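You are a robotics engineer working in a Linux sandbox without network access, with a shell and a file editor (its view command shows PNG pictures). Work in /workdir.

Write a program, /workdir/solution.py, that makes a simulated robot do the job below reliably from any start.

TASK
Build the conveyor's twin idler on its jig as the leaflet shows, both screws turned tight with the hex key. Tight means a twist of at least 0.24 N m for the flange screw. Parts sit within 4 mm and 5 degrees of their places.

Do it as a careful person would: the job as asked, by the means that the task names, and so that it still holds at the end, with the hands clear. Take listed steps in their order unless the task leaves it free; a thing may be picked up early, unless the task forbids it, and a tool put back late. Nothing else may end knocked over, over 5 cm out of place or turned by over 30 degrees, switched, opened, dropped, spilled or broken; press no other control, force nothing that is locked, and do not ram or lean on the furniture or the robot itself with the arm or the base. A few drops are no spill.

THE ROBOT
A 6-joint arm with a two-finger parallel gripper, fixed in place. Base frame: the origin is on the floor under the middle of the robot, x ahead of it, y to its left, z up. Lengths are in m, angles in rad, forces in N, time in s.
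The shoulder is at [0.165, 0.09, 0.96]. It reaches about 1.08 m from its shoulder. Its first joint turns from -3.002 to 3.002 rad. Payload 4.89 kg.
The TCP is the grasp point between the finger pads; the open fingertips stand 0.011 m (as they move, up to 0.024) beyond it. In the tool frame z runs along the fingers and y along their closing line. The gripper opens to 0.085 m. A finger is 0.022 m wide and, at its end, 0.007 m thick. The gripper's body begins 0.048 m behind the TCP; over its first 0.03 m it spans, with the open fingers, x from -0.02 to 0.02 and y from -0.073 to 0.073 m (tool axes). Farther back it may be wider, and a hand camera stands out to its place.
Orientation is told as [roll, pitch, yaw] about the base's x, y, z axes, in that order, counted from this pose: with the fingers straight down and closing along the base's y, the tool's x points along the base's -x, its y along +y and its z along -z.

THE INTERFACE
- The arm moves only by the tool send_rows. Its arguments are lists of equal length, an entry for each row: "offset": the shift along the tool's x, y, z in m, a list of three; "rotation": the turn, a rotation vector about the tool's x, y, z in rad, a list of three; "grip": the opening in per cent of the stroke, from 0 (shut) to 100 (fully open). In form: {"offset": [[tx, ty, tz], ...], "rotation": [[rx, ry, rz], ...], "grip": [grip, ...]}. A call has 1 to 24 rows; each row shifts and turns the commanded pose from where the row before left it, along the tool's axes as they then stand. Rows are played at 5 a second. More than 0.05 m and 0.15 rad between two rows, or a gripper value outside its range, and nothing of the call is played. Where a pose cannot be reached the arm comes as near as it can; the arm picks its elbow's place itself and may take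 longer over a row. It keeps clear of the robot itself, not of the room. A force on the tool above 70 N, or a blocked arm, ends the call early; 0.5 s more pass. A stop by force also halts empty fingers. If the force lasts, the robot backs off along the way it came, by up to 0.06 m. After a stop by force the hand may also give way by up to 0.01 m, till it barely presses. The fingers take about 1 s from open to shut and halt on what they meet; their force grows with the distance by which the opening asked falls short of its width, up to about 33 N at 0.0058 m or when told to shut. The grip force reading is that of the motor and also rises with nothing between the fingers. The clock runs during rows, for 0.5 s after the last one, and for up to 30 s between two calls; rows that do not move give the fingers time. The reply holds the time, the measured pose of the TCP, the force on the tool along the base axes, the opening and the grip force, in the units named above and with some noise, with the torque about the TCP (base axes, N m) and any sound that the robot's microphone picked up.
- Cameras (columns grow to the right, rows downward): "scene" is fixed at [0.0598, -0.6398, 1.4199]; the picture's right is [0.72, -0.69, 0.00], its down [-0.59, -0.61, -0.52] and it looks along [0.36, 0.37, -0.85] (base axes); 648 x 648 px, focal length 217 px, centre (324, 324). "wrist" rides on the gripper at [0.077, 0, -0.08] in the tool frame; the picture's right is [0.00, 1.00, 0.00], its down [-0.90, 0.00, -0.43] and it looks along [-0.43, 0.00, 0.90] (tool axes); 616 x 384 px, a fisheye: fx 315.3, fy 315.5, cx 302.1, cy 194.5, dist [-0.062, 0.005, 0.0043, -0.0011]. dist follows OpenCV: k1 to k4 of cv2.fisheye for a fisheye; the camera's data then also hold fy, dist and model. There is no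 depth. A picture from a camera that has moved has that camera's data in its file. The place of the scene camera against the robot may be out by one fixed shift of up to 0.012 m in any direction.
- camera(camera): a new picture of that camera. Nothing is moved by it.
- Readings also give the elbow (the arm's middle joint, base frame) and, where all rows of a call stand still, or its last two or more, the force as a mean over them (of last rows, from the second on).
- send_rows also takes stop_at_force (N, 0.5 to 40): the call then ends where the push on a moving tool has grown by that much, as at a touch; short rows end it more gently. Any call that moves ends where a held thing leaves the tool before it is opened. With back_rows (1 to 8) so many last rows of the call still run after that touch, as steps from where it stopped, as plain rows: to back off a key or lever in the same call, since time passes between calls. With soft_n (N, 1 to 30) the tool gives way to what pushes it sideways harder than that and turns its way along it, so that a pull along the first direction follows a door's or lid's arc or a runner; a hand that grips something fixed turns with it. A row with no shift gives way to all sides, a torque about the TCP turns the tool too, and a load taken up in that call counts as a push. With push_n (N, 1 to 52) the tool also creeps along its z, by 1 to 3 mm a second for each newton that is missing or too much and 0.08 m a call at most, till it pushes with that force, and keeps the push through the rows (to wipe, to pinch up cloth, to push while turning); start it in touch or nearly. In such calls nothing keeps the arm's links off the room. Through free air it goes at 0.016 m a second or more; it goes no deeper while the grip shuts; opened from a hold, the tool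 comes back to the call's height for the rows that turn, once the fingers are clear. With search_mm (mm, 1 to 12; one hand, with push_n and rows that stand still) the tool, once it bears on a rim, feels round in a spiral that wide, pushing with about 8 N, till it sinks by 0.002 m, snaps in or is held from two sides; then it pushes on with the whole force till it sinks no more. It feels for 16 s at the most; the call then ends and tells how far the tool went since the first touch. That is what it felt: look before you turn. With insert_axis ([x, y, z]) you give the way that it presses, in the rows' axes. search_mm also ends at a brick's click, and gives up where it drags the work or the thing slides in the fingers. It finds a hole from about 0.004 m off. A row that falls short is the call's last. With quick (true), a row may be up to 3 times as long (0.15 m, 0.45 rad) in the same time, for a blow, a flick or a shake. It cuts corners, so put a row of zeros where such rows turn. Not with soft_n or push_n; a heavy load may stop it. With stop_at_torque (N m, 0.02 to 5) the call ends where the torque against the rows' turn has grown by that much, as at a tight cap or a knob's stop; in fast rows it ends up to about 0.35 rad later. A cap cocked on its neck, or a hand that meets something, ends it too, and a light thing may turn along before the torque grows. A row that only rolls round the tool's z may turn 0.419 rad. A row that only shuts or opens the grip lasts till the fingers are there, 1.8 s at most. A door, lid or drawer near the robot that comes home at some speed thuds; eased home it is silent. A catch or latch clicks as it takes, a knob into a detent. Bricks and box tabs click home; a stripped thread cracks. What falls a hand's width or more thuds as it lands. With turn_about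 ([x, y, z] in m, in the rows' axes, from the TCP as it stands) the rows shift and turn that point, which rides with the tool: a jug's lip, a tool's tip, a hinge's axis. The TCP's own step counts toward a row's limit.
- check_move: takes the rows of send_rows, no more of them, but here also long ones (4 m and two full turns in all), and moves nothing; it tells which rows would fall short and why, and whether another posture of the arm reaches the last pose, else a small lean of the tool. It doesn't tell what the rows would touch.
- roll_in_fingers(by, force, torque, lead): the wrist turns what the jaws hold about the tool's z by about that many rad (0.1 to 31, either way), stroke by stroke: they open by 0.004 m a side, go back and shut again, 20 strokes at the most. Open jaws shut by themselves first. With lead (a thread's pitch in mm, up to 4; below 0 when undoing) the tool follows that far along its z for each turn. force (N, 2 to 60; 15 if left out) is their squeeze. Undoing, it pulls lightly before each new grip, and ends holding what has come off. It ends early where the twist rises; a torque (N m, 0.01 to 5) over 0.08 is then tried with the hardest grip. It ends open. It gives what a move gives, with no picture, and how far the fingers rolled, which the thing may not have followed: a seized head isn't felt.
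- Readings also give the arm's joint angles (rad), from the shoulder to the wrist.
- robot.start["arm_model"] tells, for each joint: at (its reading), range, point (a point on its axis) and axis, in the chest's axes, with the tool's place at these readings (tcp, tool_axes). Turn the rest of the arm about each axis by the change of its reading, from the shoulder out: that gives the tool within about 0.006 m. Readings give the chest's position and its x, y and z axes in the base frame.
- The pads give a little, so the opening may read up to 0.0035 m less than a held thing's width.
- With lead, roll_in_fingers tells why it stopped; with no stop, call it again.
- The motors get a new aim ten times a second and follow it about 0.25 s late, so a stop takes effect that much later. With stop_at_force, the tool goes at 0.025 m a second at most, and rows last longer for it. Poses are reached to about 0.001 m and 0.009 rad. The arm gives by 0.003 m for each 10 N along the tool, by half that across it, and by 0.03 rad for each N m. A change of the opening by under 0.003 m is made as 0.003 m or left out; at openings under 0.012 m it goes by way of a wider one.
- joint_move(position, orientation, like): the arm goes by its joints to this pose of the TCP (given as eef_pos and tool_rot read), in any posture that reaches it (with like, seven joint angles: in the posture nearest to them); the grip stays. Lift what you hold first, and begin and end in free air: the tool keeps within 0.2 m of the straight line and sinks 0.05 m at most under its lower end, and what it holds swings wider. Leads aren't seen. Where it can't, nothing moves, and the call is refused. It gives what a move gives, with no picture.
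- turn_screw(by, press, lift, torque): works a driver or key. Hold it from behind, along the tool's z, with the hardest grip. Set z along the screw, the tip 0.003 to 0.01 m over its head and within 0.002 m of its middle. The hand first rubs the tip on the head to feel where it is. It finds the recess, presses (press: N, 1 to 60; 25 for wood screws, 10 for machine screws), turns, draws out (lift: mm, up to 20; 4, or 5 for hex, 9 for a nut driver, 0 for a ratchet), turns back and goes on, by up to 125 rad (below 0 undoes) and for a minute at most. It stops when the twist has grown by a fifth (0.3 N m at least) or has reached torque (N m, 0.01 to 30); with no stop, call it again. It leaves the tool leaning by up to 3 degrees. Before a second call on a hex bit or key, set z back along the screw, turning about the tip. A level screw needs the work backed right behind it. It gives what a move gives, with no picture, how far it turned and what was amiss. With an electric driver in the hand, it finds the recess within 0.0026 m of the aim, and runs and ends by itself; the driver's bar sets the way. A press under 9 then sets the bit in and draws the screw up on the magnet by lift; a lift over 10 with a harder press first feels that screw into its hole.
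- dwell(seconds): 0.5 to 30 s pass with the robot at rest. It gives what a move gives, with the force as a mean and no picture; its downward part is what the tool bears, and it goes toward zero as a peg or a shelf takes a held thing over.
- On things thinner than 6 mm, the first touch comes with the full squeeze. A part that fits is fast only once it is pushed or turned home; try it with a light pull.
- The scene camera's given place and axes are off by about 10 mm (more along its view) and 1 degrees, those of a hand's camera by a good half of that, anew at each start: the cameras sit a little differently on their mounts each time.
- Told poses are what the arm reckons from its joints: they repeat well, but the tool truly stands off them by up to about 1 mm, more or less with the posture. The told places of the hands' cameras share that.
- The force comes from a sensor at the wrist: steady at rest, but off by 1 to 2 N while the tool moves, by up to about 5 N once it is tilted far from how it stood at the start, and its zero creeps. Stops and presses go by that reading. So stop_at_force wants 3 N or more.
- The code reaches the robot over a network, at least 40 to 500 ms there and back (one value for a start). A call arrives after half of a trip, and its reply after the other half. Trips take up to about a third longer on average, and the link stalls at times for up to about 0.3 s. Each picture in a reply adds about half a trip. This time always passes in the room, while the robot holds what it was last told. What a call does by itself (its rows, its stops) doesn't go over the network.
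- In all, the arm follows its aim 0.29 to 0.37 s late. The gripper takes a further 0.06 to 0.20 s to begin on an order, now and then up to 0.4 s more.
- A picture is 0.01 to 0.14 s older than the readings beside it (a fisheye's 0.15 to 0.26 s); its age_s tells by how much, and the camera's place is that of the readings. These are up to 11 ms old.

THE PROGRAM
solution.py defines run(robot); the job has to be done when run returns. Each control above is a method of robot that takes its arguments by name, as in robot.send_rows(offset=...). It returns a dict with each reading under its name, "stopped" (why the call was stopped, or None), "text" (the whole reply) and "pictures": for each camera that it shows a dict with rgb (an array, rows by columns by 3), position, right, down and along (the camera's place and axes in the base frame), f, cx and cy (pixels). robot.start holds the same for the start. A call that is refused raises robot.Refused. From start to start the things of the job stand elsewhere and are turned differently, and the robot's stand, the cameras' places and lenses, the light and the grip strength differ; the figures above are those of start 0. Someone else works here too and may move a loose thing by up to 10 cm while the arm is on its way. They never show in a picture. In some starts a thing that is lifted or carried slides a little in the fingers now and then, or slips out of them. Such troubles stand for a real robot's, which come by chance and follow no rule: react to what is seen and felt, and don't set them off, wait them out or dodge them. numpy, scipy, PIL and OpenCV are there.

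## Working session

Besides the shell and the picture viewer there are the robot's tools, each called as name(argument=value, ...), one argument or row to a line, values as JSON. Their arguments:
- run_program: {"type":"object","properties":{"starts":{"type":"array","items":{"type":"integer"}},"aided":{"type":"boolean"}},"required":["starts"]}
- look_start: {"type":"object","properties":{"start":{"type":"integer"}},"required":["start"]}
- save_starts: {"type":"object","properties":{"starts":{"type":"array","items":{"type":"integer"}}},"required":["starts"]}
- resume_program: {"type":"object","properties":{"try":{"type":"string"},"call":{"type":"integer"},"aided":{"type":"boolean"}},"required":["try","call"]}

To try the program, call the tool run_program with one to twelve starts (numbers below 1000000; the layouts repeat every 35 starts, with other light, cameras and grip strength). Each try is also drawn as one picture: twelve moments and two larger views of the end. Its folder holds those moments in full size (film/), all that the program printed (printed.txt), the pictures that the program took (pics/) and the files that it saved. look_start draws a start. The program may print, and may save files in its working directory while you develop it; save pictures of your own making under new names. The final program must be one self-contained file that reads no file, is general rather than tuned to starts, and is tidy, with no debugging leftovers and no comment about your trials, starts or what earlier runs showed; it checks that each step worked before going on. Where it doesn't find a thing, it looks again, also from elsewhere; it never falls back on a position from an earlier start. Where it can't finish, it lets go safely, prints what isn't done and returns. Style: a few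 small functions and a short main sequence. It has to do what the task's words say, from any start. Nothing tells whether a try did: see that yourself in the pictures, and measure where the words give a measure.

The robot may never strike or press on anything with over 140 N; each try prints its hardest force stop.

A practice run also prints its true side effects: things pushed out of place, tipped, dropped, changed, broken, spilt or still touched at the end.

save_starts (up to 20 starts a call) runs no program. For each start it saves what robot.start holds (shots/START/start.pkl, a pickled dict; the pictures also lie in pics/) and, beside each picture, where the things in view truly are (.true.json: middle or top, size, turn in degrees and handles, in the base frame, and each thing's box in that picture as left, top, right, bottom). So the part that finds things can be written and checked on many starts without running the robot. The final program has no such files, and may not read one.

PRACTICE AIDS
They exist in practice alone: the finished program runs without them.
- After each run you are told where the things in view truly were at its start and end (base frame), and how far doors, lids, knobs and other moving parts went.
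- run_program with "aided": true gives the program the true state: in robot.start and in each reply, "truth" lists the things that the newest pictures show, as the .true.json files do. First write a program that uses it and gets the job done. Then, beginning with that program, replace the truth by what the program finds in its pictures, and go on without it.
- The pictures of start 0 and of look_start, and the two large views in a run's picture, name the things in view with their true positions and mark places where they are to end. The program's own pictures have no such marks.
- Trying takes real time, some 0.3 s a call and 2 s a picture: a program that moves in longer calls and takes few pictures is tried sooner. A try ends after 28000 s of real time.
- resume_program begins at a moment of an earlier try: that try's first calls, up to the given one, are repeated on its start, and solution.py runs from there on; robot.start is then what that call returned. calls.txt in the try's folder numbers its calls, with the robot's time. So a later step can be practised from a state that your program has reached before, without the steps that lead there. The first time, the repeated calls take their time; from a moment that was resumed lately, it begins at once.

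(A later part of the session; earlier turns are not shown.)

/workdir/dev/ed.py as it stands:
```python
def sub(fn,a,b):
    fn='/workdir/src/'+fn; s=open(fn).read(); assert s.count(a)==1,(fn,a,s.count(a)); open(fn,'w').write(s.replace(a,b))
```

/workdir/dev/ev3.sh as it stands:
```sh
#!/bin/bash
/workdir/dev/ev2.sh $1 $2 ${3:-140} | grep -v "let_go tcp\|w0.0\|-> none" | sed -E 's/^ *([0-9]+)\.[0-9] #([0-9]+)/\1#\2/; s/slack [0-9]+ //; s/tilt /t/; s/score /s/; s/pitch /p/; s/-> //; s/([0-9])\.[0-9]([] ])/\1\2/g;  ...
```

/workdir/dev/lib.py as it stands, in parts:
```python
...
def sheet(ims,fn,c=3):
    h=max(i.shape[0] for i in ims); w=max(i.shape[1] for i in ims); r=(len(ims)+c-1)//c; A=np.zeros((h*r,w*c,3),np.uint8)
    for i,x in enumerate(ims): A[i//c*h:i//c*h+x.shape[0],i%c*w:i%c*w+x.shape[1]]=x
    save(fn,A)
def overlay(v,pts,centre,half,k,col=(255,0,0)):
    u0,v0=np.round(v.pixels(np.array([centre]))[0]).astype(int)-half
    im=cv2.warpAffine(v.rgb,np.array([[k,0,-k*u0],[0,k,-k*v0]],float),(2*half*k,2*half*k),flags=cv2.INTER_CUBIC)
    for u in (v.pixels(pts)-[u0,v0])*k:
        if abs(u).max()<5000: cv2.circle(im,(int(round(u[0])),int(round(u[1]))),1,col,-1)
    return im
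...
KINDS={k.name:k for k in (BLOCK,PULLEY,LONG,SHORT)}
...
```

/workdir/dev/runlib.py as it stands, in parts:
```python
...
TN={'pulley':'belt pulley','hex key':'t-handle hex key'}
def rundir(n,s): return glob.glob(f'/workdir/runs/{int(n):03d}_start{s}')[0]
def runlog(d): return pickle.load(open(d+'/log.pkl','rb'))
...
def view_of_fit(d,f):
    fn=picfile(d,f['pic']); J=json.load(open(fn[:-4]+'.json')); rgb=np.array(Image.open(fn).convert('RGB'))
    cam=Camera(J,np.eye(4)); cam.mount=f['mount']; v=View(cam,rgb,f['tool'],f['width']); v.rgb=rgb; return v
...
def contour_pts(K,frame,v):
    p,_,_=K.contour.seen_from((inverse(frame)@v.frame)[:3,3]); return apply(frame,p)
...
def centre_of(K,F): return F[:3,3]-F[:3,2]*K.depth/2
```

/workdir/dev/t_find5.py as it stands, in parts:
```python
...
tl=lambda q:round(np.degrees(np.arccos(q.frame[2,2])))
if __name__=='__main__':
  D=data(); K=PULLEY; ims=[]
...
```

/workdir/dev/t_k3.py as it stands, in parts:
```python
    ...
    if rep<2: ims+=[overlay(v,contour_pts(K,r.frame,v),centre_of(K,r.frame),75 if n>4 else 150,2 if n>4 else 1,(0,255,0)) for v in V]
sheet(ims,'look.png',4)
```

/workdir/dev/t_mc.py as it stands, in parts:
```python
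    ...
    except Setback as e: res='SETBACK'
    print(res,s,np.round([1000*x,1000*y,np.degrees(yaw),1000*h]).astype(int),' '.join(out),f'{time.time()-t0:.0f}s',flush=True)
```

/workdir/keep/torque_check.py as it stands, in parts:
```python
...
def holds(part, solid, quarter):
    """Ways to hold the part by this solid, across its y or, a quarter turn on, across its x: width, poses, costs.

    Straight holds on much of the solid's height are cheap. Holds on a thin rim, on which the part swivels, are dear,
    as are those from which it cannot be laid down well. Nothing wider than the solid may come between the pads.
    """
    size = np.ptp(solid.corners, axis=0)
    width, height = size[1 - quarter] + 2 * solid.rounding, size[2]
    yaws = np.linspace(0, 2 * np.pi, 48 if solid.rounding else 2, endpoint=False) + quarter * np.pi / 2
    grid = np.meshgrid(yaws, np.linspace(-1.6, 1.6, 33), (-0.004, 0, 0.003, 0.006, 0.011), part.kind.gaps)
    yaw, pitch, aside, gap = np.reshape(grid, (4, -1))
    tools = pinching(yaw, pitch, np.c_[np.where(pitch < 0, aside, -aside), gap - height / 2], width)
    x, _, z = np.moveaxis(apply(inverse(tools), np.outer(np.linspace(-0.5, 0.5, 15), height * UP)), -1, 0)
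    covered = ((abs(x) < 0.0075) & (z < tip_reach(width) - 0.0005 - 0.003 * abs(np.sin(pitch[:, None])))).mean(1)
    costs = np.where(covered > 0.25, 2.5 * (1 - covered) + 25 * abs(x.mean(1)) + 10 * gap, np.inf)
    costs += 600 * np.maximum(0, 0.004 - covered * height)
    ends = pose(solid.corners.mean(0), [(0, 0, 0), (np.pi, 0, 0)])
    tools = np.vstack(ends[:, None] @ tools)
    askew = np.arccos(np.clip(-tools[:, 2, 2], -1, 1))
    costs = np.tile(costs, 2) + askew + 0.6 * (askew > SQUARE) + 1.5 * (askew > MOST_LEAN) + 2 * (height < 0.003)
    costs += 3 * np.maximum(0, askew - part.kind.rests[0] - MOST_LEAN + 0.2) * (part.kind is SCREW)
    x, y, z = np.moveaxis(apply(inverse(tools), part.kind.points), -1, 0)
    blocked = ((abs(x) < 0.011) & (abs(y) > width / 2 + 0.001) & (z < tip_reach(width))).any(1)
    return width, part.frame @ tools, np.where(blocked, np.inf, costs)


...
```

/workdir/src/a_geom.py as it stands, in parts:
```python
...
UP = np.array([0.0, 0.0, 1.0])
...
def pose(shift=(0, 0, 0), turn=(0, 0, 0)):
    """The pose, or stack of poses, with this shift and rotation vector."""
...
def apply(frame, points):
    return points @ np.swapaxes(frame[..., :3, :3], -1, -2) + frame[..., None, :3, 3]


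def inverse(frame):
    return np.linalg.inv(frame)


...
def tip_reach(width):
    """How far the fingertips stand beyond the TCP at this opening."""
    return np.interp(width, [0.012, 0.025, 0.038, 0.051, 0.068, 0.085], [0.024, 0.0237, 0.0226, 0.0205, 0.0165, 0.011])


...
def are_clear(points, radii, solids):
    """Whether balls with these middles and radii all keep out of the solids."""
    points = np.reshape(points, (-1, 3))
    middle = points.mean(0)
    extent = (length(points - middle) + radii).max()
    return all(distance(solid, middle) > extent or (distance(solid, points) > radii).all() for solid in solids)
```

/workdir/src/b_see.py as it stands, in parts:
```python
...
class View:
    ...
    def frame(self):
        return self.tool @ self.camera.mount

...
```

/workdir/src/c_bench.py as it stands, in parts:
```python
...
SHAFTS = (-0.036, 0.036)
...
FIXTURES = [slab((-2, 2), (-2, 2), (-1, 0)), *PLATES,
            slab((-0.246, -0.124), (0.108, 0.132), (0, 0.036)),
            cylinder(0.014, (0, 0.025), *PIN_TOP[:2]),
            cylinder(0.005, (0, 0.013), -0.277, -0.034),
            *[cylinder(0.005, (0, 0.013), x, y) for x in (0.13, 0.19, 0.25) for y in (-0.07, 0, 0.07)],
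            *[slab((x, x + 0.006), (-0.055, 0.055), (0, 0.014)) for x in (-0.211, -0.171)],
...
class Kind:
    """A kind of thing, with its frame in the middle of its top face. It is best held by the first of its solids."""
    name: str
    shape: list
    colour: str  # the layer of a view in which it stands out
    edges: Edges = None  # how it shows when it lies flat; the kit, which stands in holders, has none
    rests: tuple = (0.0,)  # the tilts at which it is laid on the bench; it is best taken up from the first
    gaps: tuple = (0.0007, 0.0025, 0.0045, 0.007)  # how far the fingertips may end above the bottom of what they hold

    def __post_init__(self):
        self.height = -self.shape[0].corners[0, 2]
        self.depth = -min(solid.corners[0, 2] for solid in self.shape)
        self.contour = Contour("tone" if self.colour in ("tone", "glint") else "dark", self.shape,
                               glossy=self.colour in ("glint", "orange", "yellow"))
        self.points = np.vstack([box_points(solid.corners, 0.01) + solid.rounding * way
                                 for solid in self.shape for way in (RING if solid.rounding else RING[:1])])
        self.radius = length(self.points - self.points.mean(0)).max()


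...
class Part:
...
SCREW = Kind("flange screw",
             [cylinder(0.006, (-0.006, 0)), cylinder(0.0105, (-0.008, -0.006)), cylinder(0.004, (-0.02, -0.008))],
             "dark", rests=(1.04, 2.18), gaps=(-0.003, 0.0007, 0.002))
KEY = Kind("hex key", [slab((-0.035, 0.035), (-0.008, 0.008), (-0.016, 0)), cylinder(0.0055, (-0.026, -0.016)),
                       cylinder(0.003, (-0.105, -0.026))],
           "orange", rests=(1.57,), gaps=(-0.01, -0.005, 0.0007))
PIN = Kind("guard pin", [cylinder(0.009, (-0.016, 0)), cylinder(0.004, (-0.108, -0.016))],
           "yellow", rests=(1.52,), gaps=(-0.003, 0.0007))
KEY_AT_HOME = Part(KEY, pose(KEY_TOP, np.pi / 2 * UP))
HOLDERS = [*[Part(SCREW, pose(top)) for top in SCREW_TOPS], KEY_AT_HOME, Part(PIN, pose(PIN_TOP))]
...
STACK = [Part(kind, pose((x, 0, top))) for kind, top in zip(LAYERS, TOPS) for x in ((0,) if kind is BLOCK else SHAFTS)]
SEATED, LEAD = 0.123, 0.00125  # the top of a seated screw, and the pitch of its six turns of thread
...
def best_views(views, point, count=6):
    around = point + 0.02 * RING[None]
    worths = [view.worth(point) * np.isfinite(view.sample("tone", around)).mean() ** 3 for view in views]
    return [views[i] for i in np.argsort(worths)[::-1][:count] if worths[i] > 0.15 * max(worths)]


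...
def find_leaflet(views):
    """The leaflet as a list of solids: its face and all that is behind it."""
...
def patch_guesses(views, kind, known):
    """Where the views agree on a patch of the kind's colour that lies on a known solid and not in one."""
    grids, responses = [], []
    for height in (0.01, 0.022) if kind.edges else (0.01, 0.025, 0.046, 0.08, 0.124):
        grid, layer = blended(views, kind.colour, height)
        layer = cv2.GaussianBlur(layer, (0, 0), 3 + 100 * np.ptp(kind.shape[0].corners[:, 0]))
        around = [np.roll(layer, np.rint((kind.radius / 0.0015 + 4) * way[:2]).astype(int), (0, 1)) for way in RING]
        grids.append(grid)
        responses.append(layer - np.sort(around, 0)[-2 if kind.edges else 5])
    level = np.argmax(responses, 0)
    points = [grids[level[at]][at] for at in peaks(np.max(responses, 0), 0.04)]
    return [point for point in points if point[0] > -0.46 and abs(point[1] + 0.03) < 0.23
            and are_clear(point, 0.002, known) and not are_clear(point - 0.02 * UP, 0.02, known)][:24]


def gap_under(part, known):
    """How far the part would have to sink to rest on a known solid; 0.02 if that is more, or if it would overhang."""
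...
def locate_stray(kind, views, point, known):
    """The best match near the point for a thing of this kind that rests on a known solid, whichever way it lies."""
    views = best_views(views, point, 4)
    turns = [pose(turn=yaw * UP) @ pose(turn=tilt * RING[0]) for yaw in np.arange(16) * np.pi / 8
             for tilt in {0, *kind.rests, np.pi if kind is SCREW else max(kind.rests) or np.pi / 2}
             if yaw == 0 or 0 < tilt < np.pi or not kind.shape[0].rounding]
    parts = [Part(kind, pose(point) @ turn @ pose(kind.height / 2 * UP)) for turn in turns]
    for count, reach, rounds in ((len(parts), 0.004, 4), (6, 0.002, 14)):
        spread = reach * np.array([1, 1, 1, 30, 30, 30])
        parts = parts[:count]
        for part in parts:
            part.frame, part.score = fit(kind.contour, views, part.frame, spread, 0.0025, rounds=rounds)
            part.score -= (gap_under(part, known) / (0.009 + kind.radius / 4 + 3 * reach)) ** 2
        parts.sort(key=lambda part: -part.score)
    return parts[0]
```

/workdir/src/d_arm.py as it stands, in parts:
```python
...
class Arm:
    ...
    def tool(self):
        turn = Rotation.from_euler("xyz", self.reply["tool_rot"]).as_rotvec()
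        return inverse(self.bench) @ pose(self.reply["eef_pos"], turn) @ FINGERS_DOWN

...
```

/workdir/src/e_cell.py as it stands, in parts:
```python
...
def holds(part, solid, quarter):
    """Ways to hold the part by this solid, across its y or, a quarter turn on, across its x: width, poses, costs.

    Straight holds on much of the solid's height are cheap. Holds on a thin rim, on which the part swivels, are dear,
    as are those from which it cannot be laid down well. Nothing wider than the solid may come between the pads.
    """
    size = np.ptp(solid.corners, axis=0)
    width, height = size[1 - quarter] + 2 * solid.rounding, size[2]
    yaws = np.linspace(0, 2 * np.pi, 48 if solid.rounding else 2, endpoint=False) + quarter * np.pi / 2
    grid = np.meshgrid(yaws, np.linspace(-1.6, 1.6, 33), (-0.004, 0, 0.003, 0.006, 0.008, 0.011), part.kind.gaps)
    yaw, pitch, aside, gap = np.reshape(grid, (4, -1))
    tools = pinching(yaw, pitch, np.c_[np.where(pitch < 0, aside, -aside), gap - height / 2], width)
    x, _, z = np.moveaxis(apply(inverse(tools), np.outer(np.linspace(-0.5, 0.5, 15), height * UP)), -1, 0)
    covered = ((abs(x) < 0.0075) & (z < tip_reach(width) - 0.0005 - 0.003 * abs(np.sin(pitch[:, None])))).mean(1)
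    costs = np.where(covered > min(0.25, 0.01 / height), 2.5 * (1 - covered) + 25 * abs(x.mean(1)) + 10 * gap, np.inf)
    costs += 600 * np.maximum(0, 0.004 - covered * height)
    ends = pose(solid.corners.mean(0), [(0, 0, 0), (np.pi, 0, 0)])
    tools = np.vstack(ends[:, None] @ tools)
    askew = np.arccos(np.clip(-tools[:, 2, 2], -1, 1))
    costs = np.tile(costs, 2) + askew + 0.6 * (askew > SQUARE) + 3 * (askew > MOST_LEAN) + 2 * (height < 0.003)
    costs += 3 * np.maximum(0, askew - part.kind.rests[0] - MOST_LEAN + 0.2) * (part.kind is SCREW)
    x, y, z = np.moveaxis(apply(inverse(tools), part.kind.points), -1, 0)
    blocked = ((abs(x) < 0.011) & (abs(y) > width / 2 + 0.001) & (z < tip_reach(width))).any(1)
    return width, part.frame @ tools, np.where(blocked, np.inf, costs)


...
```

run_program(
  starts=[30,24,25,3,14,19],
  aided=true,
)

```text
start 30: the program ran to its end; ended at 2668 s after 1411 calls; force stops 0; side effects: ir guard on the floor; picture: runs/038_start30/film.png
truly, at the start (base frame, m): bearing block middle [0.481, -0.433, 0.727], turned -137.0 degrees; belt pulley middle [0.74, 0.036, 0.726], turned -160.0 degrees; belt pulley middle [0.675, 0.09, 0.726], turned 150.0 degrees; short spacer middle [0.799, -0.033, 0.724], turned 86.0 degrees; short spacer middle [0.569, -0.141, 0.729], turned -53.0 degrees; belt pulley middle [0.549, 0.005, 0.726], turned -145.0 degrees; belt pulley middle [0.861, -0.127, 0.726], turned -49.0 degrees; long spacer middle [0.579, 0.067, 0.73], turned -74.0 degrees; long spacer middle [0.629, -0.284, 0.73], turned 100.0 degrees; belt pulley middle [0.541, -0.301, 0.73], turned 64.0 degrees; belt pulley middle [0.217, -0.325, 0.726], turned -138.0 degrees; bearing block middle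 [0.454, -0.123, 0.727], turned 91.0 degrees; guard pin middle [0.525, -0.045, 0.774], turned -135.0 degrees; flange screw middle [0.356, -0.236, 0.754], turned -135.0 degrees; flange screw middle [0.327, -0.264, 0.754], turned -135.0 degrees; t-handle hex key middle [0.292, -0.299, 0.776], turned -45.0 degrees
truly, at the end (base frame, m): bearing block middle [0.539, -0.222, 0.827], turned -135.0 degrees; belt pulley middle [0.565, -0.196, 0.758], turned -166.0 degrees; belt pulley middle [0.514, -0.247, 0.78], turned 144.0 degrees; belt pulley middle [0.565, -0.196, 0.78], turned -150.0 degrees; belt pulley middle [0.514, -0.247, 0.758], turned -57.0 degrees; bearing block middle [0.54, -0.221, 0.745], turned 45.0 degrees; guard pin middle [0.317, -0.007, 0.007], turned -89.0 degrees; flange screw middle [0.514, -0.247, 0.833], turned -118.0 degrees; flange screw middle [0.565, -0.196, 0.833], turned -119.0 degrees; t-handle hex key middle [0.289, -0.3, 0.777], turned 135.0 degrees
Setback: forced drop
Setback: the fingers did not get hold of the hex key
Setback: forced drop
Setback: forced drop
Setback: what is needed next was not found in a place where the hand has room
Setback: what is needed next was not found in a place where the hand has room
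Setback: what is needed next was not found in a place where the hand has room
Setback: what is needed next was not found in a place where the hand has room
Setback: what is needed next was not found in a place where the hand has room
gave up

start 24: the program ran to its end; ended at 2234 s after 1237 calls; force stops 0; side effects: none; picture: runs/038_start24/film.png
truly, at the start (base frame, m): bearing block middle [0.478, -0.509, 0.73], turned -151.0 degrees; belt pulley middle [0.701, -0.184, 0.726], turned -102.0 degrees; belt pulley middle [0.587, -0.263, 0.729], turned 45.0 degrees; short spacer middle [0.628, -0.191, 0.724], turned 79.0 degrees; short spacer middle [1.083, -0.179, 0.724], turned -66.0 degrees; belt pulley middle [0.82, -0.012, 0.726], turned 98.0 degrees; belt pulley middle [0.662, -0.118, 0.726], turned 137.0 degrees; long spacer middle [0.758, -0.205, 0.73], turned 150.0 degrees; long spacer middle [1.009, -0.09, 0.73], turned -80.0 degrees; belt pulley middle [0.932, -0.316, 0.726], turned 109.0 degrees; belt pulley middle [0.668, -0.287, 0.726], turned 64.0 degrees; bearing block middle [0.768, -0.394, 0.73], turned 48.0 degrees; guard pin middle [0.737, -0.115, 0.774], turned -135.0 degrees; flange screw middle [0.568, -0.306, 0.754], turned -135.0 degrees; flange screw middle [0.54, -0.334, 0.754], turned -135.0 degrees
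truly, at the end (base frame, m): bearing block middle [0.751, -0.292, 0.745], turned -135.0 degrees; belt pulley middle [0.726, -0.317, 0.78], turned -103.0 degrees; short spacer middle [0.727, -0.318, 0.769], turned 80.0 degrees; short spacer middle [0.777, -0.267, 0.769], turned -84.0 degrees; belt pulley middle [0.726, -0.317, 0.758], turned 104.0 degrees; belt pulley middle [0.777, -0.266, 0.758], turned 130.0 degrees; long spacer middle [0.727, -0.317, 0.797], turned 150.0 degrees; long spacer middle [0.777, -0.267, 0.797], turned -88.0 degrees; belt pulley middle [0.726, -0.318, 0.813], turned 110.0 degrees; belt pulley middle [0.778, -0.267, 0.78], turned 87.0 degrees; bearing block middle [0.751, -0.292, 0.827], turned 45.0 degrees; guard pin middle [0.737, -0.115, 0.774], turned -135.0 degrees; t-handle hex key middle [0.76, -0.399, 0.729], turned 25.0 degrees; leaflet middle [1.021, -0.454, 0.853], turned -140.0 degrees
Setback: the arm was stopped: stopped in row 5: the held thing left the tool; the commanded pose is now the measured one
Setback: forced drop
Setback: what is needed next was not found in a place where the hand has room
Setback: what is needed next was not found in a place where the hand has room
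Setback: what is needed next was not found in a place where the hand has room
Setback: forced drop
Setback: what is needed next was not found in a place where the hand has room
gave up

start 25: the program ran to its end; ended at 1921 s after 1182 calls; force stops 0; side effects: none; picture: runs/038_start25/film.png
truly, at the start (base frame, m): bearing block middle [0.108, -0.605, 0.731], turned -65.0 degrees; belt pulley middle [0.493, -0.612, 0.726], turned -151.0 degrees; belt pulley middle [0.731, -0.681, 0.726], turned 35.0 degrees; short spacer middle [0.739, -0.608, 0.724], turned -178.0 degrees; short spacer middle [0.62, -0.523, 0.724], turned -156.0 degrees; belt pulley middle [0.689, -0.545, 0.726], turned 142.0 degrees; belt pulley middle [0.438, -0.545, 0.726], turned -87.0 degrees; long spacer middle [0.38, -0.784, 0.73], turned -66.0 degrees; long spacer middle [0.594, -0.673, 0.736], turned -66.0 degrees; belt pulley middle [0.58, -0.832, 0.726], turned 118.0 degrees; belt pulley middle [0.341, -0.52, 0.726], turned -134.0 degrees; bearing block middle [0.259, -0.767, 0.737], turned 98.0 degrees; guard pin middle [0.54, -0.553, 0.774], turned -180.0 degrees; flange screw middle [0.285, -0.568, 0.754], turned -180.0 degrees; flange screw middle [0.245, -0.568, 0.754], turned -180.0 degrees
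truly, at the end (base frame, m): bearing block middle [0.425, -0.688, 0.827], turned 180.0 degrees; guard pin middle [0.541, -0.552, 0.774], turned 177.0 degrees; flange screw middle [0.461, -0.688, 0.836], turned 123.0 degrees; t-handle hex key middle [0.507, -0.594, 0.749], turned 140.0 degrees; black plug middle [-0.112, -0.687, 0.728], turned -89.0 degrees; teal plug middle [-0.12, -0.749, 0.727], turned 89.0 degrees; red plug middle [-0.122, -0.809, 0.727], turned 89.0 degrees
Setback: forced drop
Setback: forced drop
Setback: what is needed next was not found in a place where the hand has room
Setback: what is needed next was not found in a place where the hand has room
Setback: what is needed next was not found in a place where the hand has room
Setback: what is needed next was not found in a place where the hand has room
gave up

start 3: the program ran to its end; ended at 3553 s after 2678 calls; force stops 0; side effects: none; picture: runs/038_start3/film.png
truly, at the start (base frame, m): bearing block middle [0.196, -0.512, 0.732], turned 87.0 degrees; belt pulley middle [0.679, -0.436, 0.726], turned -66.0 degrees; belt pulley middle [0.336, -0.566, 0.732], turned 168.0 degrees; short spacer middle [0.792, -0.683, 0.724], turned 70.0 degrees; short spacer middle [0.776, -0.496, 0.724], turned 93.0 degrees; belt pulley middle [0.399, -0.436, 0.726], turned 140.0 degrees; belt pulley middle [0.535, -0.426, 0.726], turned -99.0 degrees; long spacer middle [0.792, -0.569, 0.73], turned -111.0 degrees; long spacer middle [0.522, -0.666, 0.73], turned 123.0 degrees; belt pulley middle [0.642, -0.567, 0.732], turned -70.0 degrees; belt pulley middle [0.501, -0.496, 0.726], turned -26.0 degrees; bearing block middle [0.407, -0.683, 0.73], turned -114.0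 degrees; guard pin middle [0.59, -0.453, 0.774], turned -180.0 degrees; flange screw middle [0.335, -0.468, 0.754], turned -180.0 degrees; flange screw middle [0.295, -0.468, 0.754], turned -180.0 degrees; t-handle hex key middle [0.245, -0.468, 0.776], turned -90.0 degrees
truly, at the end (base frame, m): bearing block middle [0.475, -0.588, 0.827], turned 0.0 degrees; belt pulley middle [0.439, -0.588, 0.758], turned -66.0 degrees; belt pulley middle [0.511, -0.588, 0.813], turned 168.0 degrees; belt pulley middle [0.439, -0.588, 0.813], turned 142.0 degrees; belt pulley middle [0.511, -0.588, 0.78], turned -103.0 degrees; long spacer middle [0.511, -0.588, 0.797], turned -110.0 degrees; long spacer middle [0.439, -0.588, 0.797], turned 124.0 degrees; belt pulley middle [0.511, -0.588, 0.758], turned -64.0 degrees; belt pulley middle [0.439, -0.588, 0.78], turned -27.0 degrees; bearing block middle [0.475, -0.588, 0.745], turned -180.0 degrees; guard pin middle [0.59, -0.453, 0.774], turned -180.0 degrees; flange screw middle [0.439, -0.588, 0.835], turned -124.0 degrees; flange screw middle [0.511, -0.588, 0.835], turned -58.0 degrees; t-handle hex key middle [0.438, -0.48, 0.728], turned -60.0 degrees; leaflet middle [0.456, -0.891, 0.853], turned 172.0 degrees
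Setback: forced drop
Setback: the hex key cannot be held squarely
Setback: the hex key cannot be held squarely
Setback: the hex key cannot be held squarely
Setback: the hex key cannot be held squarely
Setback: the hex key cannot be held squarely
gave up

start 14: the program ran to its end; ended at 4231 s after 2760 calls; force stops 0; side effects: none; picture: runs/038_start14/film.png
truly, at the start (base frame, m): bearing block middle [0.474, -0.568, 0.727], turned -177.0 degrees; belt pulley middle [0.499, -0.497, 0.726], turned 124.0 degrees; belt pulley middle [0.442, -0.748, 0.726], turned -138.0 degrees; short spacer middle [0.355, -0.759, 0.724], turned -125.0 degrees; short spacer middle [0.597, -0.456, 0.724], turned 9.0 degrees; belt pulley middle [0.688, -0.482, 0.726], turned 74.0 degrees; belt pulley middle [0.813, -0.519, 0.726], turned 118.0 degrees; long spacer middle [0.437, -0.679, 0.736], turned -43.0 degrees; long spacer middle [0.672, -0.786, 0.73], turned 0.0 degrees; belt pulley middle [0.52, -0.791, 0.726], turned -84.0 degrees; belt pulley middle [0.251, -0.756, 0.726], turned -105.0 degrees; bearing block middle [0.575, -0.676, 0.736], turned 125.0 degrees; guard pin middle [0.59, -0.503, 0.774], turned -180.0 degrees; flange screw middle [0.335, -0.518, 0.754], turned -180.0 degrees; flange screw middle [0.295, -0.518, 0.754], turned -180.0 degrees; t-handle hex key middle [0.245, -0.518, 0.776], turned -90.0 degrees
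truly, at the end (base frame, m): bearing block middle [0.475, -0.638, 0.827], turned 180.0 degrees; belt pulley middle [0.439, -0.638, 0.758], turned -132.0 degrees; short spacer middle [0.439, -0.638, 0.769], turned -117.0 degrees; belt pulley middle [0.511, -0.638, 0.758], turned 70.0 degrees; belt pulley middle [0.439, -0.638, 0.78], turned -91.0 degrees; bearing block middle [0.475, -0.638, 0.745], turned -180.0 degrees; guard pin middle [0.497, -0.608, 0.744], turned 169.0 degrees; flange screw middle [0.439, -0.638, 0.833], turned 161.0 degrees; flange screw middle [0.511, -0.638, 0.833], turned -163.0 degrees; leaflet middle [0.46, -0.947, 0.853], turned 179.0 degrees; red plug middle [-0.072, -0.759, 0.727], turned 89.0 degrees; teal plug middle [-0.07, -0.699, 0.727], turned 89.0 degrees
Setback: the arm was stopped: stopped in row 5: the held thing left the tool; the commanded pose is now the measured one
Setback: the arm was stopped: stopped in row 5: the held thing left the tool; the commanded pose is now the measured one
Setback: forced drop
Setback: the hex key cannot be held squarely
Setback: the hex key cannot be held squarely
Setback: forced drop
Setback: the arm was stopped: stopped in row 5: the held thing left the tool; the commanded pose is now the measured one
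Setback: forced drop
Setback: what is needed next was not found in a place where the hand has room
Setback: what is needed next was not found in a place where the hand has room
Setback: what is needed next was not found in a place where the hand has room
Setback: what is needed next was not found in a place where the hand has room
Setback: what is needed next was not found in a place where the hand has room
gave up

start 19: the program ran to its end; ended at 2956 s after 1788 calls; force stops 0; side effects: none; picture: runs/038_start19/film.png
truly, at the start (base frame, m): bearing block middle [0.306, -0.494, 0.733], turned -152.0 degrees; belt pulley middle [0.706, -0.517, 0.726], turned -105.0 degrees; belt pulley middle [0.447, -0.51, 0.732], turned 93.0 degrees; short spacer middle [0.485, -0.63, 0.73], turned -85.0 degrees; short spacer middle [0.593, -0.675, 0.724], turned 155.0 degrees; belt pulley middle [0.596, -0.563, 0.732], turned -92.0 degrees; belt pulley middle [0.706, -0.67, 0.726], turned 83.0 degrees; long spacer middle [0.4, -0.363, 0.73], turned -25.0 degrees; long spacer middle [0.526, -0.676, 0.73], turned -66.0 degrees; belt pulley middle [0.555, -0.394, 0.726], turned 111.0 degrees; belt pulley middle [0.169, -0.615, 0.73], turned 147.0 degrees; bearing block middle [0.294, -0.617, 0.73], turned 49.0 degrees; guard pin middle [0.49, -0.403, 0.774], turned -180.0 degrees; flange screw middle [0.235, -0.418, 0.754], turned -180.0 degrees; flange screw middle [0.195, -0.418, 0.754], turned -180.0 degrees; t-handle hex key middle [0.145, -0.418, 0.776], turned -90.0 degrees
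truly, at the end (base frame, m): bearing block middle [0.375, -0.538, 0.827], turned -180.0 degrees; belt pulley middle [0.411, -0.538, 0.758], turned -99.0 degrees; belt pulley middle [0.339, -0.538, 0.813], turned 92.0 degrees; short spacer middle [0.339, -0.538, 0.769], turned 155.0 degrees; belt pulley middle [0.339, -0.538, 0.78], turned -97.0 degrees; long spacer middle [0.339, -0.538, 0.797], turned -66.0 degrees; belt pulley middle [0.339, -0.538, 0.758], turned 112.0 degrees; bearing block middle [0.375, -0.538, 0.745], turned 0.0 degrees; guard pin middle [0.464, -0.433, 0.774], turned -180.0 degrees; flange screw middle [0.339, -0.538, 0.833], turned -168.0 degrees; flange screw middle [0.411, -0.538, 0.833], turned -162.0 degrees; t-handle hex key middle [0.143, -0.42, 0.777], turned -90.0 degrees; leaflet middle [0.452, -0.838, 0.853], turned -171.0 degrees
Setback: the pulley is not where it was
Setback: the arm was stopped: stopped in row 5: the held thing left the tool; the commanded pose is now the measured one
Setback: forced drop
Setback: the arm was stopped: stopped in row 3: the held thing left the tool; the commanded pose is now the measured one
Setback: the arm was stopped: stopped in row 4: the held thing left the tool; the commanded pose is now the measured one
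Setback: forced drop
Setback: what is needed next was not found in a place where the hand has room
Setback: what is needed next was not found in a place where the hand has room
Setback: what is needed next was not found in a place where the hand has room
Setback: what is needed next was not found in a place where the hand has room
Setback: what is needed next was not found in a place where the hand has room
gave up
```

```bash
cd /workdir; for s in 3 14; do echo "== $s"; t=$(grep -m1 DROP runs/038_start$s/events.txt | awk '{print int($1)}'); dev/ev3.sh 38 $s $t | cut -c1-130 | head -26; done; cat dev/ev2.sh
```

```text
== 3
983#520 DROP hex key p0 tcp[-147 68 260 ] w16.1
989#525 TRUTH [([-189, -131, 8], 91)]
1106#612 [-177 -89 9] t89 s0.39
1121#619 hex key at [-177 -89 9] t89 p94 w 70
1149#648 let_go hex key at [6 133 10] tcp[0 130 21] w70.1
1170#667 [-0 129 7] t88 s0.52
1179#672 hex key at [-1 130 7] t88 p86 w 70
1203#700 let_go hex key at [6 133 8] tcp[-0 129 20 ] w70.1
1230#720 [1 127 7] t84 s0.49
1244#731 hex key at [-1 130 7] t84 p86 w 70
1267#759 let_go hex key at [6 133 10] tcp[-0 129 21] w70.1
1295#779 [-0 129 6] t89 s0.51
1304#784 hex key at [-0 129 6] t89 p86 w 70
1327#812 let_go hex key at [6 134 7] tcp[-1 130 19] w70.1
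1355#832 [-1 129 7 ] t89 s0.51
1365#837 hex key at [-1 131 7 ] t89 p86 w 70
1389#865 let_go hex key at [6 134 7] tcp[-1 129 18] w70.1
1418#886 [-0 129 7] t88 s0.51
1427#891 hex key at [-1 130 7] t88 p86 w 70
1451#919 let_go hex key at [6 133 7] tcp[-1 129 19] w70.1
1479#940 [-1 130 7] t92 s0.52
1479#940 !! ('the hex key cannot be held squarely') tcp[-0 130 107] w85.2
1602#1027 [-0 129 6] t89 s0.52
1611#1032 hex key at [-0 129 6] t89 p86 w 70
1635#1060 let_go hex key at [7 133 7] tcp[-1 128 18] w70.1
1663#1080 [-1 129 6] t89 s0.51
== 14
1301#701 DROP hex key p0 tcp[-139 64 260 ] w16.0
1308#706 TRUTH [([-121, 50, 14], 90)]
1438#795 [-99 11 11] t91 s0.50
1452#800 hex key at [-99 9 11] t91 p57 w 6
1482#828 let_go hex key at [6 133 4] tcp[-62 93 29] w6.8
1512#848 [-3 128 7] t92 s0.55
1522#853 hex key at [-3 129 7] t92 p94 w 70
1547#881 let_go hex key at [6 134 9] tcp[0 130 20] w70.4
1577#901 [0 129 7] t86 s0.53
1587#906 hex key at [-0 130 7] t86 p86 w 70
1613#934 let_go hex key at [7 134 8] tcp[-0 129 20] w70.0
1643#954 [0 129 7] t88 s0.54
1653#959 hex key at [0 129 7] t88 p86 w 70
1678#987 let_go hex key at [7 134 8] tcp[-0 129 19] w70.0
1708#1007 [0 129 7] t90 s0.53
1718#1012 hex key at [-0 131 7] t90 p86 w 70
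1743#1040 let_go hex key at [6 134 8] tcp[-0 130 19] w70.0
1773#1060 [0 129 7] t87 s0.53
1783#1065 hex key at [-0 130 7] t87 p86 w 70
1808#1093 let_go hex key at [6 134 8] tcp[-0 130 20] w70.0
1838#1113 [0 129 7] t87 s0.54
1838#1113 !! ('the hex key cannot be held squarely') tcp[-0 131 108] w85.2
1972#1202 [0 128 7] t86 s0.53
1987#1213 hex key at [-1 132 7] t86 p86 w 70
2013#1241 let_go hex key at [6 134 8] tcp[-1 130 19] w70.0
2042#1260 [-0 128 7] t86 s0.53
#!/bin/bash
# ev2.sh RUN START [from] : story of a screw recovery
awk -v t=${3:-0} '$1+0>=t' /workdir/runs/$(printf %03d $1)_start$2/events.txt | grep -E "TRUTH|!! |tilt [0-9]+ score|-> none|SEARCH|pitch [0-9]|let_go|Trace|Error|END" | sed -E 's/the arm was stopped: stopped in row [0-9]+: the held thing left.*measured one/SLIP/; s/Setback//; s/ +/ /g; s/F\[.*\] //; s/flange screw/S/g; s/what is needed next was not found.*/NOGRASP/; s/the fingers did not get hold of the/MISS/; s/the hand has no room to/NOROOM/; s/, \(\[3[56], -?0, 12[0-9]\], [0-9]\)//' | awk '{k=$0; sub(/^ *[0-9.]+ #[0-9]+ */,"",k); if(k!=p) print; p=k}' | grep -v "slipped out\|NOROOM put" | cut -c1-105
```

```bash
cd /workdir; for s in 24 25 19; do echo "== $s"; t=$(grep -m1 DROP runs/038_start$s/events.txt | awk '{print int($1)}'); dev/ev3.sh 38 $s $t | grep -v "let_go\|SEARCH" | cut -c1-110 | head -27; done;  echo == 14; dev/ev3.sh 38 14 3000 | grep -v "let_go\|SEARCH" | cut -c1-110 | tail -16; echo == 30;  dev/ev3.sh 38 30 900 | grep -v "let_go\|SEARCH" | cut -c1-110 | head -24 | tail -18
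```

```text
== 24
1209#596 DROP hex key p0 tcp[-170 82 259] w16.0
1216#601 TRUTH [([-104, 128, 29], 115)]
1348#687 !! ('NOGRASP
1767#947 [-65 129 8] t113 s0.48
1783#958 hex key at [-62 130 8] t113 p117 w 70
1845#1006 [-2 128 8 ] t89 s0.54
1856#1011 hex key at [-3 129 8 ] t89 p46 w 70
1891#1029 hex key at [-230 120 101] t0 p0 w 16
1906#1035 DROP hex key p0 tcp[-81 27 259] w16.0
1913#1040 TRUTH [([-79, -41, 9], 91)]
2055#1131 [-85 -84 5] t95 s0.49
2065#1136 shove hex key [-85 -80 5] p0
2096#1147 !! ('NOGRASP
2229#1233 [-82 -121 8] t95 s0.50
2229#1233 END
== 25
1008#523 DROP hex key p0 tcp[-101 39 260] w16.0
1014#528 TRUTH [([-50, 108, 7], 90)]
1136#615 [-7 109 7 ] t90 s0.52
1146#620 hex key at [-7 110 7 ] t90 p86 w 70
1201#668 [-0 129 7] t89 s0.52
1210#673 hex key at [-1 130 7] t89 p86 w 70
1264#721 [0 129 7] t89 s0.53
1273#726 hex key at [-0 130 7] t89 p86 w 70
1326#774 [0 128 7] t88 s0.52
1336#779 hex key at [1 130 7] t88 p46 w 70
1375#797 hex key at [-230 120 101] t0 p0 w 16
1389#803 DROP hex key p0 tcp[-101 40 259] w16.0
1396#808 TRUTH [([82, 94, 28], 110)]
1486#876 !! ('NOGRASP
1915#1178 END
== 19
1296#660 DROP hex key p0 tcp[-80 27 259] w15.9
1303#665 TRUTH [([-62, -41, 9], 91)]
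1441#751 [-64 -83 5] t96 s0.49
1455#762 hex key at [-65 -80 5] t96 p92 w 70
1518#811 [3 130 7] t89 s0.54
1528#816 hex key at [2 132 7] t89 p86 w 70
1552#843 !! ('SLIP') tcp[-0 129 44 ] w54.0
1684#931 [-0 129 7] t88 s0.55
1694#936 hex key at [-0 130 7] t88 p86 w 70
1750#983 [-0 129 7] t89 s0.55
1761#988 hex key at [-1 130 7] t89 p86 w 70
1818#1036 [0 129 7] t89 s0.54
1828#1041 hex key at [-0 130 7] t89 p86 w 70
1884#1088 [-0 129 7] t88 s0.54
1901#1099 hex key at [-0 132 7] t88 p46 w 70
1945#1119 hex key at [-230 120 101] t0 p0 w 16
2239#1292 guard pin at [115 135 100] t0 p0 w 18
2249#1299 DROP guard pin p0 tcp[88 104 240] w17.5
2256#1304 TRUTH [([89, 105, 54], 0)]
2363#1381 !! ('NOGRASP
2952#1784 END
== 14
3039#1994 [-2 131 8 ] t91 s0.54
3048#1999 hex key at [0 130 8 ] t91 p46 w 70
3086#2017 hex key at [-230 120 101] t0 p0 w 16
3277#2114 guard pin at [115 135 100] t0 p0 w 18
3287#2121 DROP guard pin p0 tcp[38 44 242] w17.7
3293#2126 TRUTH [([22, 30, 24], 66)]
3430#2223 !! ('NOGRASP
3570#2318 [-197 -214 42] t88 s0.39
3602#2338 shove guard pin [-197 -214 42] p0
3602#2338 shoved, p0 tcp[-129 -207 140] w85.2
3602#2338 !! ('NOGRASP
4228#2755 END
== 30
1259#577 [-312 -7 16] t81 s0.49
1274#583 hex key at [-312 -6 16] t81 p88 w 70
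1281#585 !! ('MISS hex key') tcp[-310 -12 38] w36.7
1431#674 [-325 22 8] t87 s0.53
1442#679 hex key at [-325 22 8] t87 p34 w 70
1490#697 hex key at [-230 120 101] t0 p0 w 16
1506#703 DROP hex key p0 tcp[-75 23 260] w16.0
1513#708 TRUTH [([-75, 196, 8], 90)]
1661#796 [-89 156 7] t90 s0.55
1676#802 hex key at [-87 154 7] t90 p86 w 70
1746#850 [-0 129 8 ] t89 s0.56
1757#855 hex key at [-2 129 8 ] t89 p46 w 70
1793#872 hex key at [-230 120 101] t0 p0 w 16
1920#941 guard pin at [115 135 100] t0 p0 w 18
1931#948 DROP guard pin p0 tcp[96 112 240] w18.0
1938#953 TRUTH [([-6, 309, -713], 87)]
2056#1028 !! ('NOGRASP
2663#1406 END
```

```bash
cd /workdir/dev; export OMP_NUM_THREADS=1; python - <<'E'
from ed import sub
sub('e_cell.py','(-0.004, 0, 0.003, 0.006, 0.008, 0.011)','(-0.004, 0, 0.003, 0.006, 0.011)')
sub('e_cell.py','''    covered = ((abs(x) < 0.0075) & (z < tip_reach(width) - 0.0005 - 0.003 * abs(np.sin(pitch[:, None])))).mean(1)
''','''    edge = 0 if quarter else 0.003  # the rim of a pad holds nothing but a flat end
    covered = ((abs(x) < 0.0105 - edge) & (z < tip_reach(width) - 0.0005 - edge * abs(np.sin(pitch[:, None])))).mean(1)
''')
sub('c_bench.py','''    rests: tuple = (0.0,)  #''','''    tilts: tuple = (0.0, 1.57)  # the tilts and the heights at which it is sought after a fall
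    levels: tuple = (0.01, 0.022)
    rests: tuple = (0.0,)  #''')
sub('c_bench.py','''             "dark", rests=(1.04, 2.18), gaps=(-0.003, 0.0007, 0.002))
''','''             "dark", None, (0, 1.04, 2.18, np.pi), (0.01, 0.025, 0.046, 0.08, 0.124), (1.04, 2.18),
             (-0.003, 0.0007, 0.002))
ANYHOW = (0, 0.6, 1.15, 1.57, 2), tuple(np.arange(0.009, 0.13, 0.013))  # what is long may lean on anything
''')
sub('c_bench.py','"orange", rests=(1.57,), gaps=(-0.01, -0.005, 0.0007))','"orange", None, *ANYHOW, (1.57,), (-0.01, -0.005, 0.0007))')
sub('c_bench.py','"yellow", rests=(1.52,), gaps=(-0.003, 0.0007))','"yellow", None, *ANYHOW, (1.52,), (-0.003, 0.0007))')
sub('c_bench.py','for height in (0.01, 0.022) if kind.edges else (0.01, 0.025, 0.046, 0.08, 0.124):','for height in kind.levels:')
sub('c_bench.py','not are_clear(point - 0.02 * UP, 0.02, known)','not are_clear(point - 0.02 * UP, kind.depth, known)')
sub('c_bench.py','''for yaw in np.arange(16) * np.pi / 8
             for tilt in {0, *kind.rests, np.pi if kind is SCREW else max(kind.rests) or np.pi / 2}
             if yaw == 0''','''for yaw in np.arange(16) * np.pi / 8
             for tilt in kind.tilts if yaw == 0''')
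E
cat > t_lost2.py <<'E'
# find_stray's first stage with the stack built: t_lost2.py RUN START kind clock [n]
from runlib import *
import sys
np.set_printoptions(suppress=True,linewidth=200)
def go(run,start,name,clock,n=15):
    d=rundir(run,start); K=[k for k in KINDS.values() if name in k.name][0]; F=[]; t=0
    for x in runlog(d):
        if x[0]=='call' and x[3]['clock']: t=x[3]['clock']
        if x[0]=='view' and t<=clock: F.append(x[1])
    F=F[-n:]; S=[view_of_fit(d,f) for f in F]
    T={tuple(np.round(1000*apply(inverse(f['bench']),np.array([t['centre']]))[0]).astype(int).tolist())+(t['tilt'],) for f in F for t in f['truth'] or [] if t['name']==TN.get(K.name,K.name)}
    known=FIXTURES+(find_leaflet(S) if n>4 else [])+[x for p in STACK+HOLDERS[2:]+[Part(SCREW,pose((x,0,SEATED))) for x in SHAFTS] if p.kind is not K for x in p.solids]
    t0=time.time(); G=patch_guesses(S,K,known) if n>4 else [S[-1].tool[:3,3]+0.1*S[-1].tool[:3,2]]
    Q=sorted([locate_stray(K,S,g,known) for g in G],key=lambda q:-q.score)
    print(start,clock,'true',list(T)[:1],'patches',[np.round(1000*g).astype(int).tolist() for g in G[:3]],len(G),' '.join(f"{q.score:.2f}@{np.round(1000*centre_of(K,q.frame)).astype(int)}t{np.degrees(np.arccos(q.frame[2,2])):.0f} gap{1000*gap_under(q,known):.0f}".replace('[ ','[') for q in Q[:2]),f'{time.time()-t0:.0f}s',flush=True)
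    return [overlay(v,contour_pts(K,Q[0].frame,v),centre_of(K,Q[0].frame),*((75,2) if n>4 else (150,1)),(0,255,0)) for v in best_views(S,Q[0].middle,2)] if Q else []
if __name__=='__main__':
    ims=[]
    for a in eval(sys.argv[1]): ims+=go(*a)
    sheet(ims,'look.png',4)
E
grep -n "find_stray" ../runs/038_start{24,25,19,14}/events.txt | awk '{print $1,$2}' | sed 's/.*start//; s/.events.txt:[0-9]*://' | tr '\n' ';'
```

```text
24 1316.3;24 1458.9;24 1594.6;24 1737.6;24 2018.4;24 2200.1;25 1109.9;25 1486.7;25 1586.2;25 1682.8;25 1783.1;25 1915.0;19 1406.5;19 1653.4;19 2363.0;19 2477.8;19 2585.8;19 2734.5;19 2842.6;19 2952.4;14 1405.8;14 1942.3;14 2481.4;14 2742.1;14 3013.7;14 3395.2;14 3535.4;14 3715.3;14 3820.3;14 4022.9;14 4128.3;
```

```bash
cd /workdir/dev; export OMP_NUM_THREADS=1; python t_lost2.py "[(38,24,'key',1316.3),(38,24,'key',1458.9),(38,25,'key',1486.7),(38,25,'key',1586.2),(38,19,'pin',2363),(38,19,'pin',2477.8),(38,14,'pin',3395.2),(38,14,'pin',3715.3)]" | cut -c1-230
```

```text
24 1316.3 true [(-103, 128, 29, 115)] patches [[-66, 131, 9], [30, 135, 126]] 2 0.55@[-105  127   30]t117 gap-1 -0.08@[12  93 160]t109 gap20 15s
24 1458.9 true [(-103, 128, 29, 115)] patches [[-66, 131, 9], [-132, 119, 126]] 2 0.53@[-104  127   32]t119 gap0 0.24@[-125  125   67]t10 gap9 17s
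25 1486.7 true [(82, 94, 28, 110)] patches [[60, 63, 9], [102, 87, 100]] 2 0.49@[82 93 34]t119 gap1 0.29@[72 59 51]t10 gap-1 19s
25 1586.2 true [(82, 94, 28, 110)] patches [[57, 66, 9], [-5, 45, 126]] 2 0.40@[30 33 35]t118 gap1 0.34@[33   7 125]t105 gap0 17s
19 2363 true [(89, 105, 54, 0)] patches [[88, 105, 100], [-87, -232, 61], [19, -241, 87]] 20 0.55@[89 105  53]t0 gap0 0.32@[-21 -239   86]t97 gap0 81s
19 2477.8 true [(89, 105, 54, 0)] patches [[90, 105, 100], [18, -241, 87], [-83, -232, 61]] 22 0.58@[89 105  54]t0 gap0 0.34@[-12 -226   97]t115 gap0 90s
14 3395.2 true [(22, 30, 24, 66)] patches [[-6, 5, 48], [-68, -243, 87], [-74, -229, 100]] 13 0.27@[-99 -212   50]t66 gap7 0.26@[-108 -228   99]t80 gap-8 45s
14 3715.3 true [(22, 30, 24, 66)] patches [[-6, 5, 48], [-68, -243, 87], [-74, -229, 100]] 14 0.34@[-59 -220   75]t35 gap-5 0.33@[-98 -218   96]t107 gap2 48s
```

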